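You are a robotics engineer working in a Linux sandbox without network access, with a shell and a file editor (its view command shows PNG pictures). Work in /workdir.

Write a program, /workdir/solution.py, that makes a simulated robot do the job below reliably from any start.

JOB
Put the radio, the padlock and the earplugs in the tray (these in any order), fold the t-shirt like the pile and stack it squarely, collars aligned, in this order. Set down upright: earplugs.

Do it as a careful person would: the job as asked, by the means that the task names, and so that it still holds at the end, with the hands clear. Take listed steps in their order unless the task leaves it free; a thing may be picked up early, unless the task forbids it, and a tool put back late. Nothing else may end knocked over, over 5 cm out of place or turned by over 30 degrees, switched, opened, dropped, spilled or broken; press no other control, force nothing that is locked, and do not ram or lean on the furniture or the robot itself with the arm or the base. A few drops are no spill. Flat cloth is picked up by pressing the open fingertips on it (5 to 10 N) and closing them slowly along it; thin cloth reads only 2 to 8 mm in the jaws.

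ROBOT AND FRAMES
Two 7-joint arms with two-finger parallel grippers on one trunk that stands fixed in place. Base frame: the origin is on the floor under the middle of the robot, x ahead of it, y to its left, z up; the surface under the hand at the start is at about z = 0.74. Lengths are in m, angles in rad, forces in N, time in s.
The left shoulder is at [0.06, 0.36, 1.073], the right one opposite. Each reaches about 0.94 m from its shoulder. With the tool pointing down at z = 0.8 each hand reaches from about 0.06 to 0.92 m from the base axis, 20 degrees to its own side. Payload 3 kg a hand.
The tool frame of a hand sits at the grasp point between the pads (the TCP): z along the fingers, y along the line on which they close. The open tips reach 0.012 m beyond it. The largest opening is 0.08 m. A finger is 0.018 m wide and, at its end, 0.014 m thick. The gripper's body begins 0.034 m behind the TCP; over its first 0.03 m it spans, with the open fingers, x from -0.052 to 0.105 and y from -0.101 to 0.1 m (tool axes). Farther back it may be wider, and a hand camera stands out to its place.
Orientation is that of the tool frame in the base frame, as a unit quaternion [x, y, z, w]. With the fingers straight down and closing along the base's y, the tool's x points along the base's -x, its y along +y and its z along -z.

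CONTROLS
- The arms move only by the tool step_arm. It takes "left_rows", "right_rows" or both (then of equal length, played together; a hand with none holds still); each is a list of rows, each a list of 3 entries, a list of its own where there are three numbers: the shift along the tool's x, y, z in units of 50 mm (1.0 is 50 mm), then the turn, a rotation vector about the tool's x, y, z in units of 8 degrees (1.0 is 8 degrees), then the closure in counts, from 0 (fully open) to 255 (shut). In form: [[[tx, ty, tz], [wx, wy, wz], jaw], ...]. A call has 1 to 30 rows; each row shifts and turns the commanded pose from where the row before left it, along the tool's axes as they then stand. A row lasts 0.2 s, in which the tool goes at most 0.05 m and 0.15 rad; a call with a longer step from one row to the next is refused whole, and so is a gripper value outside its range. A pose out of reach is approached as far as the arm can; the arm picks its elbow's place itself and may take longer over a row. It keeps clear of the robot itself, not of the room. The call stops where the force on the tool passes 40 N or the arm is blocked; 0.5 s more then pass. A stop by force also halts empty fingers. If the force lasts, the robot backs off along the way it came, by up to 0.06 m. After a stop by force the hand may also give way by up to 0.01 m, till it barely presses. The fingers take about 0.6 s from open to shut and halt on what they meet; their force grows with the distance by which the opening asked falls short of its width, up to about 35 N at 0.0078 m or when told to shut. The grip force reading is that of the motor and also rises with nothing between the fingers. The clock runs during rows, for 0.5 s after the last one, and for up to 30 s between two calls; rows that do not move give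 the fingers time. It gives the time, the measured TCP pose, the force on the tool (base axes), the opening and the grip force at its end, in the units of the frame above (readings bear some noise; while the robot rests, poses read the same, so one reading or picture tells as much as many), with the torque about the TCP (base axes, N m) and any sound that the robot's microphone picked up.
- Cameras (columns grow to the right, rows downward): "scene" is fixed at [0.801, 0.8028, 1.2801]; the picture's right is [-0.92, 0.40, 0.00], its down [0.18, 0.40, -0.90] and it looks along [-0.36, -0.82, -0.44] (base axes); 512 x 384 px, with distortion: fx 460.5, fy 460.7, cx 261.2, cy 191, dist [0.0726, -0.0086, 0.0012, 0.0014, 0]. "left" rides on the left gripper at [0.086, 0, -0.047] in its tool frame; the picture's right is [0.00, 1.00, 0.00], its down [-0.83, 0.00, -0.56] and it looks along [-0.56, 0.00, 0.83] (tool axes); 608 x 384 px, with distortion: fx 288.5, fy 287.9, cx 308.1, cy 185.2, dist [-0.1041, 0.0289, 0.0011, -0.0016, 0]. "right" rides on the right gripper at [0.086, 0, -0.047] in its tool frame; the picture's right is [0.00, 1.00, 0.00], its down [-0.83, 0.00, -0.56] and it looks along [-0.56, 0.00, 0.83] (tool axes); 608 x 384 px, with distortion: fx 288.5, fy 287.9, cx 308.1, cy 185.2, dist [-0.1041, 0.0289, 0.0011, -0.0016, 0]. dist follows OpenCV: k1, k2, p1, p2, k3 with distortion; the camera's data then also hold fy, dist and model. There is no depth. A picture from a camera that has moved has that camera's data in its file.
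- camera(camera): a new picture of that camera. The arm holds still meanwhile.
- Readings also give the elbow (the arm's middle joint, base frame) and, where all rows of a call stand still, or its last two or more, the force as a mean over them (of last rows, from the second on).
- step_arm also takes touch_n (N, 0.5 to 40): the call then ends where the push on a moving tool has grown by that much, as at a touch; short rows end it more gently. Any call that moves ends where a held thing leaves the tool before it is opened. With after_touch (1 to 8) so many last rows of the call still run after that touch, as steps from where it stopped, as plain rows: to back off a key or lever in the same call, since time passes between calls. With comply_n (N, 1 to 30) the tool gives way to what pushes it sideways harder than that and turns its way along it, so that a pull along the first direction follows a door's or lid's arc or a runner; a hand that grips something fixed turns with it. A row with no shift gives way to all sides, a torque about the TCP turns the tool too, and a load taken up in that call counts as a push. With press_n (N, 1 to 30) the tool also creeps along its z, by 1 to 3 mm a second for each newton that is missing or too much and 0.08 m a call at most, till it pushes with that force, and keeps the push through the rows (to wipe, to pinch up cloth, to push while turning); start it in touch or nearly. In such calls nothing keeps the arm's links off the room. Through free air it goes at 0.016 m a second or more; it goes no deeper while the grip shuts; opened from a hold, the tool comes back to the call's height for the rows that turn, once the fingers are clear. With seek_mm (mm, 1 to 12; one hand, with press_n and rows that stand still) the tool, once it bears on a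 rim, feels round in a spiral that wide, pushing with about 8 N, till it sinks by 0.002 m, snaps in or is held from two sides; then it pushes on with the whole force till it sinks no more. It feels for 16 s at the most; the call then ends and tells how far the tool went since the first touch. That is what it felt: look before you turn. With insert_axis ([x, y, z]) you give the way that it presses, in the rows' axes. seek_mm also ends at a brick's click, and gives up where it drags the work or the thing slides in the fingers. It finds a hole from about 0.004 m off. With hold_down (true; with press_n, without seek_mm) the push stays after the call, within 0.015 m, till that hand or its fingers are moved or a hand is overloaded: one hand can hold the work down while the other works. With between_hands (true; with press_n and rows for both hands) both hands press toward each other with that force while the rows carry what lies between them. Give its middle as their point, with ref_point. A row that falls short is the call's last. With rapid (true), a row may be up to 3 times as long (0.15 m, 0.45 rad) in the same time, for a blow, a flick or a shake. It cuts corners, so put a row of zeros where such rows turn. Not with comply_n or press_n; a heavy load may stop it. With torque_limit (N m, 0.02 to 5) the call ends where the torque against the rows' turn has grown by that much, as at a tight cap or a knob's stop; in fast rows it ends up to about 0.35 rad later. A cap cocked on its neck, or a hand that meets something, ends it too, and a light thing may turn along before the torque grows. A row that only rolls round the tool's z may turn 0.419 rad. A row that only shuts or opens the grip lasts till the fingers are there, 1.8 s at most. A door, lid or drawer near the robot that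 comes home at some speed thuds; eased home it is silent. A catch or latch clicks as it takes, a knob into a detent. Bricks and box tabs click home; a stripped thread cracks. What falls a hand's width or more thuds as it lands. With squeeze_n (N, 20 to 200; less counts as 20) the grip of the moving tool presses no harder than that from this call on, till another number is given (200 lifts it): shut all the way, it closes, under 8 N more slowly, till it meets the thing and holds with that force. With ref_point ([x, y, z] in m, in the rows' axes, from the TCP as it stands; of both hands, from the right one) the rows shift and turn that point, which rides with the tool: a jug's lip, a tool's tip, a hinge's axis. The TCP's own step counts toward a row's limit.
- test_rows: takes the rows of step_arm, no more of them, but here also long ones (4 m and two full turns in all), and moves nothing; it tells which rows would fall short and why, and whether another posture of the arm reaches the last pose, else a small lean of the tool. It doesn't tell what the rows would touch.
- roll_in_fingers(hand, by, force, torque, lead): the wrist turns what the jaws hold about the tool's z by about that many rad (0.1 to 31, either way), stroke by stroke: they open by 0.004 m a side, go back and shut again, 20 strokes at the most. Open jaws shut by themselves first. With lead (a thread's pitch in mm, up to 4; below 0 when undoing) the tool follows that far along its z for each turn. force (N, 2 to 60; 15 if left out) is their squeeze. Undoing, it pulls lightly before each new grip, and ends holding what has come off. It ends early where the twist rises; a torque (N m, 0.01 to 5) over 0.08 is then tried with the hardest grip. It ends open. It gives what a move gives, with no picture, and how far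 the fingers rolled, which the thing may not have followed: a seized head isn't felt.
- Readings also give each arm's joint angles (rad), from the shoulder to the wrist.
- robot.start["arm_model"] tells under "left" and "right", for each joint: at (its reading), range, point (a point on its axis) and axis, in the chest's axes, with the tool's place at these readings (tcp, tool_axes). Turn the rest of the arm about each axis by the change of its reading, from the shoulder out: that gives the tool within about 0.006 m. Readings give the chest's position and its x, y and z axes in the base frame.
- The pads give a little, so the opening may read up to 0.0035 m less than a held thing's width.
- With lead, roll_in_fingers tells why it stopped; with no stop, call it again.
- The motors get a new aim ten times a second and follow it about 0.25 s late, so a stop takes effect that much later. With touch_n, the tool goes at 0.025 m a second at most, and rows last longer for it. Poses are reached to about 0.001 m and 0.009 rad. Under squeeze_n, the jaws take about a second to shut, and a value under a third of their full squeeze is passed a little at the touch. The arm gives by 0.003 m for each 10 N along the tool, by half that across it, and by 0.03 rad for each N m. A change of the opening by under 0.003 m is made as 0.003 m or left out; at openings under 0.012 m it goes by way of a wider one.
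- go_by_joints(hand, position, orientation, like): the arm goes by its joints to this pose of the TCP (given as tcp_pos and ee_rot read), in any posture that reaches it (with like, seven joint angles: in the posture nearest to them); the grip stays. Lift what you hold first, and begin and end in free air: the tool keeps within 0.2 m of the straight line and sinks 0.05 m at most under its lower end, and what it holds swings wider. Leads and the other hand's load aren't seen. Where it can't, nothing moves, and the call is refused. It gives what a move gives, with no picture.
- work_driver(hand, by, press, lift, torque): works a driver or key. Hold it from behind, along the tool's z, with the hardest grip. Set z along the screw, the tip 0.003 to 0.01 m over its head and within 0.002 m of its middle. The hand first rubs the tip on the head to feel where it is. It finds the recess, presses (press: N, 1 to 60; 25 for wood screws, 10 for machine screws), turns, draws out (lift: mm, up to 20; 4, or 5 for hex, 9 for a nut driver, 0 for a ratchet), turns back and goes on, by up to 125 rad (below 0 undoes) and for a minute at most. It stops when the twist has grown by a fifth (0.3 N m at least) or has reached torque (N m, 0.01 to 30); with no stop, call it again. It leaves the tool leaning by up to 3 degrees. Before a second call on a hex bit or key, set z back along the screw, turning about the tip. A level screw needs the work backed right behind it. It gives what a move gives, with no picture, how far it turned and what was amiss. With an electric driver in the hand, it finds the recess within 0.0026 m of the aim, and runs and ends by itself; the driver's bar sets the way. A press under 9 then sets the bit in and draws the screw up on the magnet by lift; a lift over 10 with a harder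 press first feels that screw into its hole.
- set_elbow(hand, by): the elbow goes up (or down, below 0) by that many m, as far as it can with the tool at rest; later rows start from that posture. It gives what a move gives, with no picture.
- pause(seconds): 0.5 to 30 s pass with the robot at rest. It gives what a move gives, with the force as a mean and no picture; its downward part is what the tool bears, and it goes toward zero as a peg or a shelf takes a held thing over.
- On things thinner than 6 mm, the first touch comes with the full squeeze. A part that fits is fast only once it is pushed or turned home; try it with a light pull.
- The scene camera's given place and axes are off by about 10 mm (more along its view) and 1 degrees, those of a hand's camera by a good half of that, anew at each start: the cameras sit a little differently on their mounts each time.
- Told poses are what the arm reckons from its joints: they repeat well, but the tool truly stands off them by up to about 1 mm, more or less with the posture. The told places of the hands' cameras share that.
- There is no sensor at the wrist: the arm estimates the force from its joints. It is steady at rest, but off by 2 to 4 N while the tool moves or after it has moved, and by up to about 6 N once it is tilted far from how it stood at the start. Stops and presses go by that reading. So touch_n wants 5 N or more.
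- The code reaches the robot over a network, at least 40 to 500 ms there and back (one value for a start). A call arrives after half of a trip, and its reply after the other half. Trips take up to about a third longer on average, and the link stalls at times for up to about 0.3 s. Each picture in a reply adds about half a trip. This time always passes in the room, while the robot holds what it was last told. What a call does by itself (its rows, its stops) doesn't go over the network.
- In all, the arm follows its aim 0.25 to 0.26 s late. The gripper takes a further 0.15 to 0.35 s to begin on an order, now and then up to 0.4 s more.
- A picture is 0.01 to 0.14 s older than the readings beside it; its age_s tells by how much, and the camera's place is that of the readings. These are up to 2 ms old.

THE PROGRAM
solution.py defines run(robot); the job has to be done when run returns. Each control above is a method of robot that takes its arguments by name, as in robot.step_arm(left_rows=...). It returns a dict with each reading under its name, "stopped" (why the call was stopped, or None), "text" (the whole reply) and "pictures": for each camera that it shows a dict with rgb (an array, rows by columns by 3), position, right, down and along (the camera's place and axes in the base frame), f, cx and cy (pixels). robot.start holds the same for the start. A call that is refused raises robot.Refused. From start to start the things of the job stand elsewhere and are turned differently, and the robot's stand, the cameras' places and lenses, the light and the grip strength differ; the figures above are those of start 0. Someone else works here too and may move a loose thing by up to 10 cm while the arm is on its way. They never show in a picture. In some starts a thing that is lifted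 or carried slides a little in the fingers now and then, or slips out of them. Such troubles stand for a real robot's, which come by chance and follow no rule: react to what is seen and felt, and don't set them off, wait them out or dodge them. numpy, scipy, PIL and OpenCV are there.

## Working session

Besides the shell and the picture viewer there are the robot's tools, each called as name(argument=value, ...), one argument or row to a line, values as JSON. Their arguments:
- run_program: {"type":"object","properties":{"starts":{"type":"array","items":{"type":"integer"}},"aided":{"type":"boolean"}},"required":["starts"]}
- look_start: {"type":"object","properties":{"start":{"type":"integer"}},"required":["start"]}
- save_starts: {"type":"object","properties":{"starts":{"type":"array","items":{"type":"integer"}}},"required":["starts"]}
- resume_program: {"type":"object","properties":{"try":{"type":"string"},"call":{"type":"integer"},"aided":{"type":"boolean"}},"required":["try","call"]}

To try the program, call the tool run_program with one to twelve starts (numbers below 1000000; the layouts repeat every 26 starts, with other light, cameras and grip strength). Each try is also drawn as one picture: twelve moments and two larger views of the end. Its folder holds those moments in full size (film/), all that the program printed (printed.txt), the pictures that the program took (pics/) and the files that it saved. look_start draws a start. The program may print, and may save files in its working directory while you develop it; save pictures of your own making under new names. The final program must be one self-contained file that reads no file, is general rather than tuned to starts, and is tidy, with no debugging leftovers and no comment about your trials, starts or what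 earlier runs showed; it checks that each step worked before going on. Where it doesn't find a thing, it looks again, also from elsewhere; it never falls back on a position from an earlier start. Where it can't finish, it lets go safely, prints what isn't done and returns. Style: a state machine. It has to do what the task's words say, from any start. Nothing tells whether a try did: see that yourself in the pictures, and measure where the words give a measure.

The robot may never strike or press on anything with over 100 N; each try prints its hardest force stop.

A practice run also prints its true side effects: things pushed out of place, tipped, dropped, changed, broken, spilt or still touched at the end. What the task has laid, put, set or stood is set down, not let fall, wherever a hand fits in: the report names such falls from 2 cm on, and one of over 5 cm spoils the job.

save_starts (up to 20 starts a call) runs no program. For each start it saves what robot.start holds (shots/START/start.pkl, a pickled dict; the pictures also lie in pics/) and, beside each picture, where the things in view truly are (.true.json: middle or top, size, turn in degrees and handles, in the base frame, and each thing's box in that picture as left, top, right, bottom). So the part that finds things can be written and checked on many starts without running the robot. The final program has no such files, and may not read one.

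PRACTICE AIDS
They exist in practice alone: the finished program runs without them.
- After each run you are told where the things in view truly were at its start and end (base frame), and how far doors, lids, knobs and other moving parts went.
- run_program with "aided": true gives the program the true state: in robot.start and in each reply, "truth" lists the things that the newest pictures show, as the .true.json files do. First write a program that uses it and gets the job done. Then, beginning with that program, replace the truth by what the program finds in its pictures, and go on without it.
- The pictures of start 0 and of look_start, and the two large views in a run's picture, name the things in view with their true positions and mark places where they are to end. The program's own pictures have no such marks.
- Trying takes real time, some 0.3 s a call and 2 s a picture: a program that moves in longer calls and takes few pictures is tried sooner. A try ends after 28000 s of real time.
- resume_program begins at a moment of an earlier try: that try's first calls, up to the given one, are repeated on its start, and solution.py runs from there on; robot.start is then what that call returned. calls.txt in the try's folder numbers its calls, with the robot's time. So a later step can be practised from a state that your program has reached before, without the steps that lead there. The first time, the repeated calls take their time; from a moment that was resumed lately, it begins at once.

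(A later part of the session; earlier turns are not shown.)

View /workdir/tmp/end067.png

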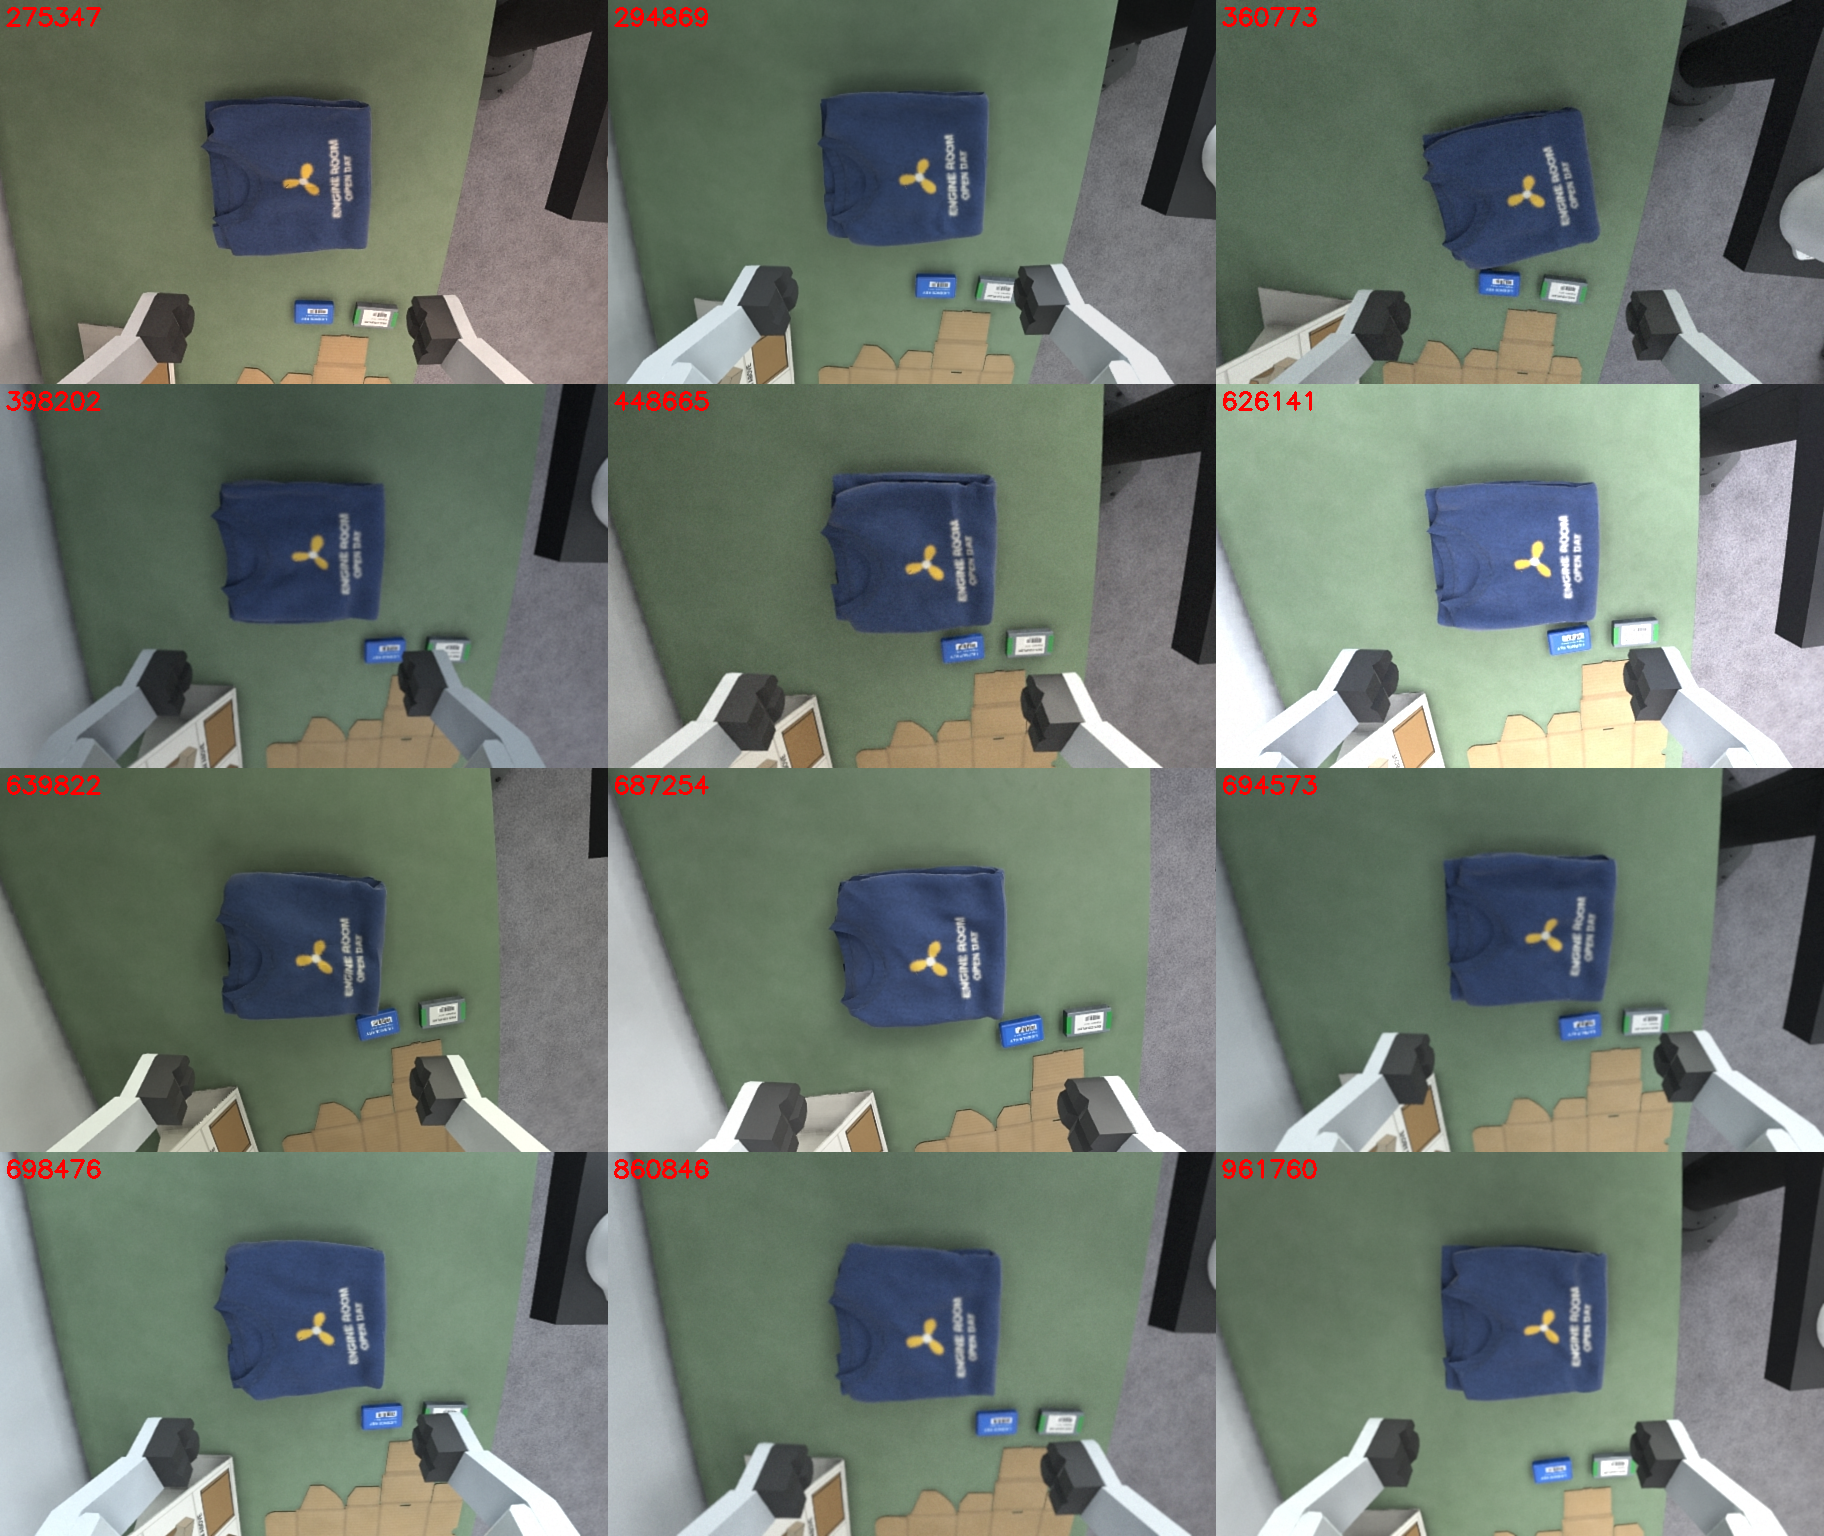

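View /workdir/tmp/end067b.png

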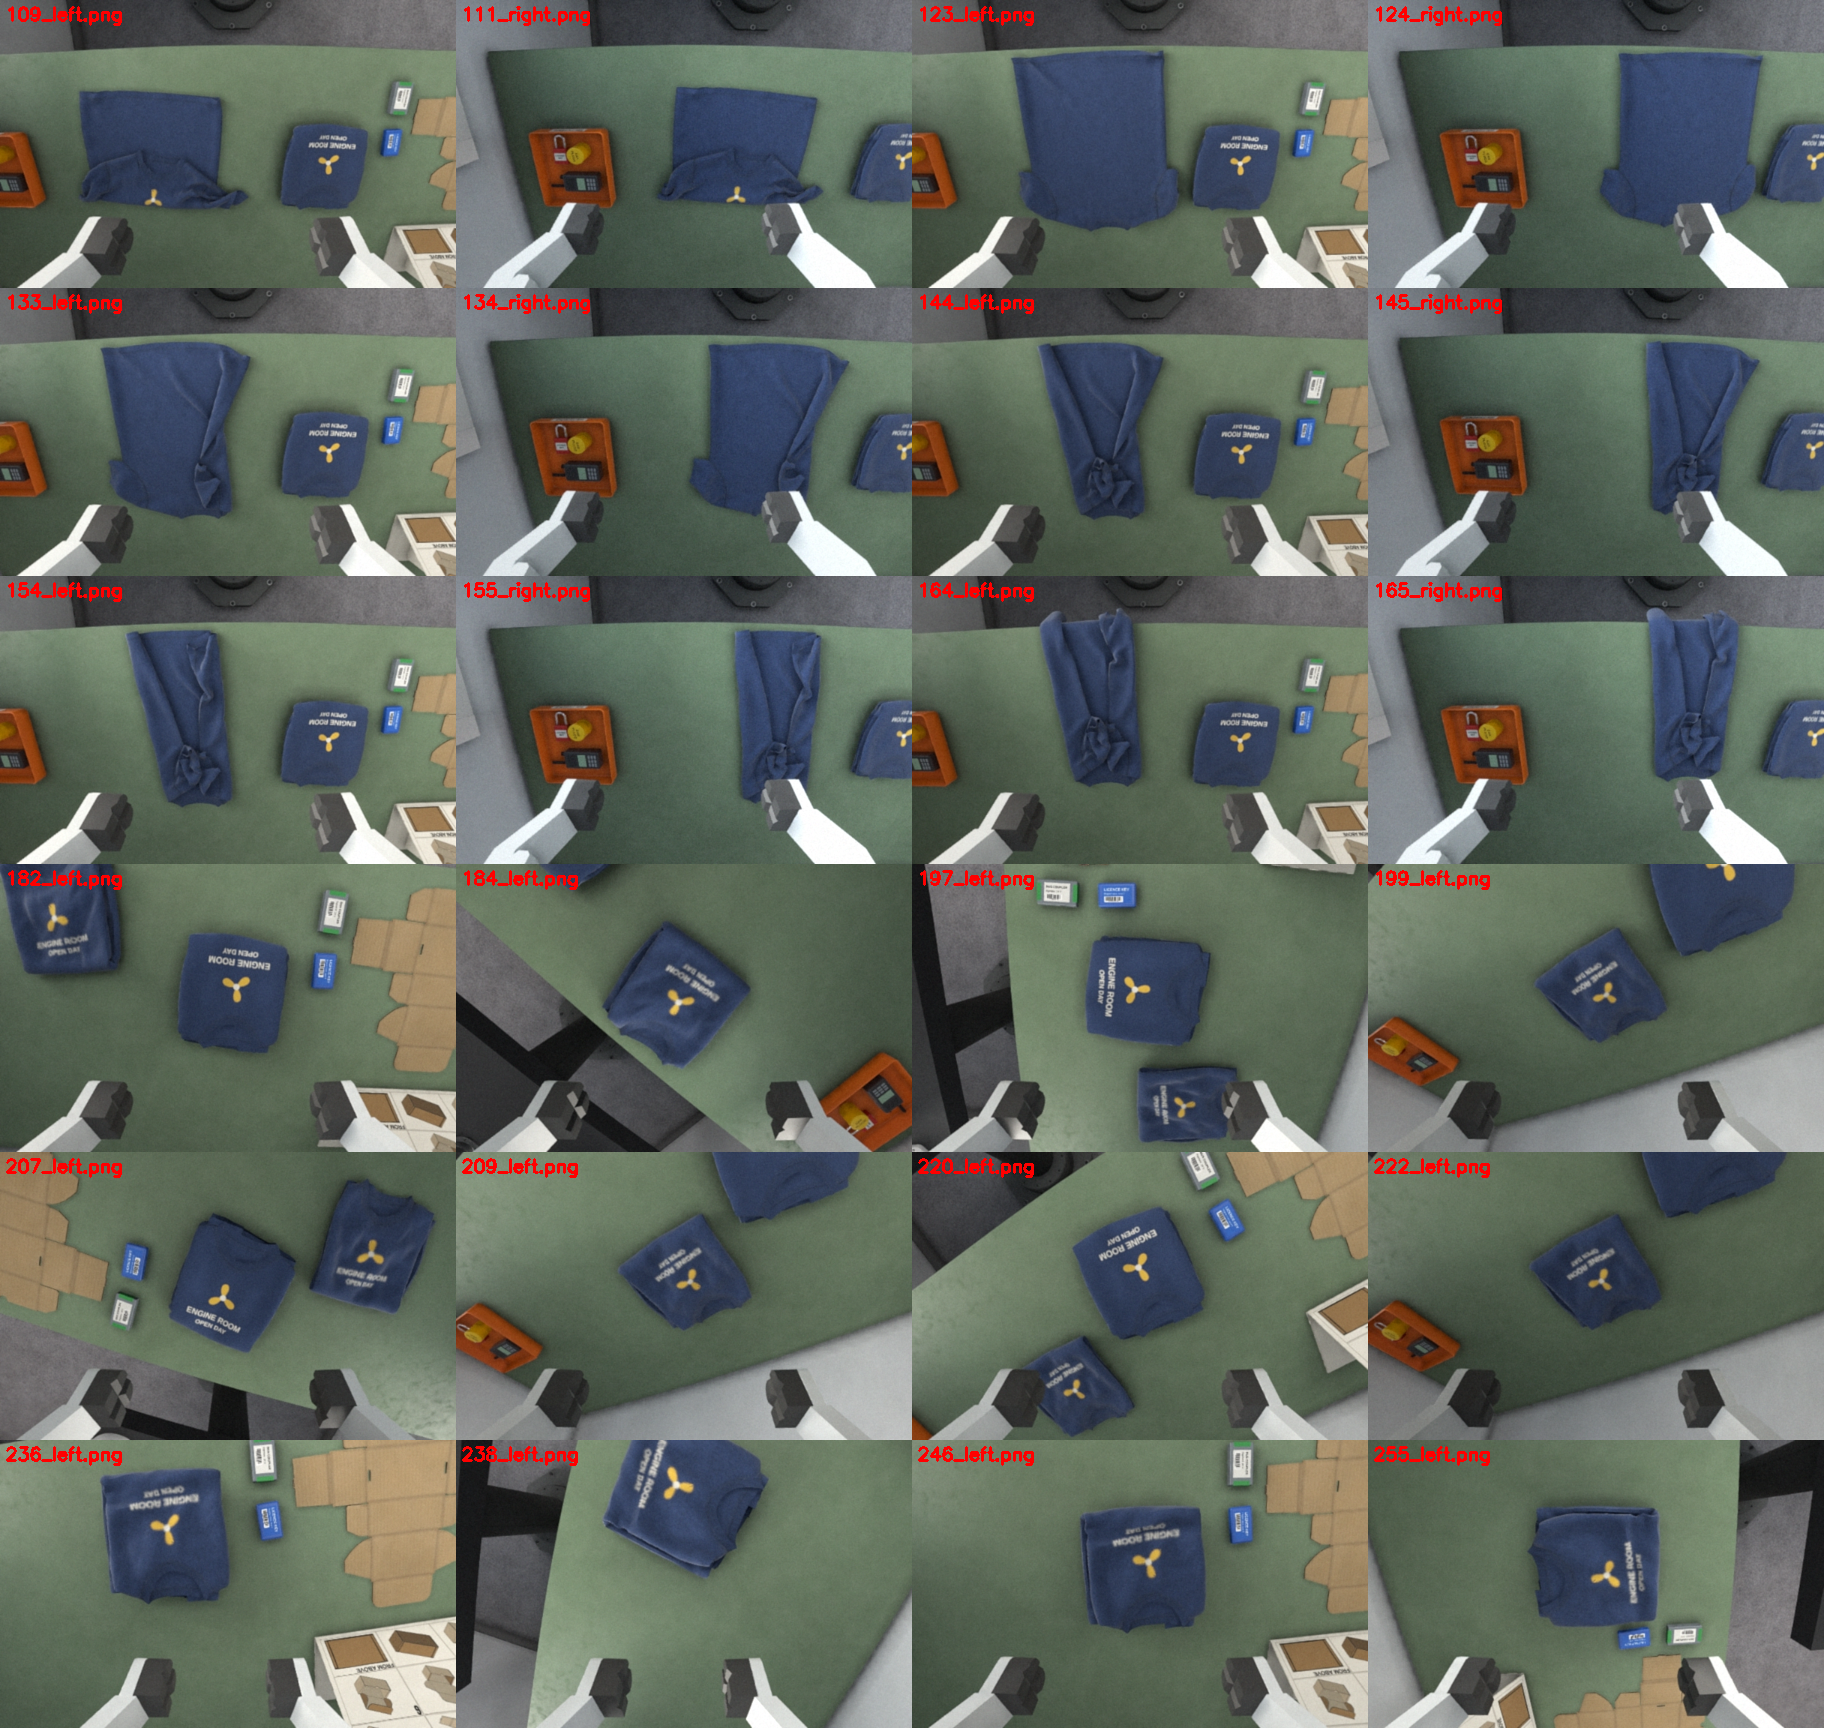

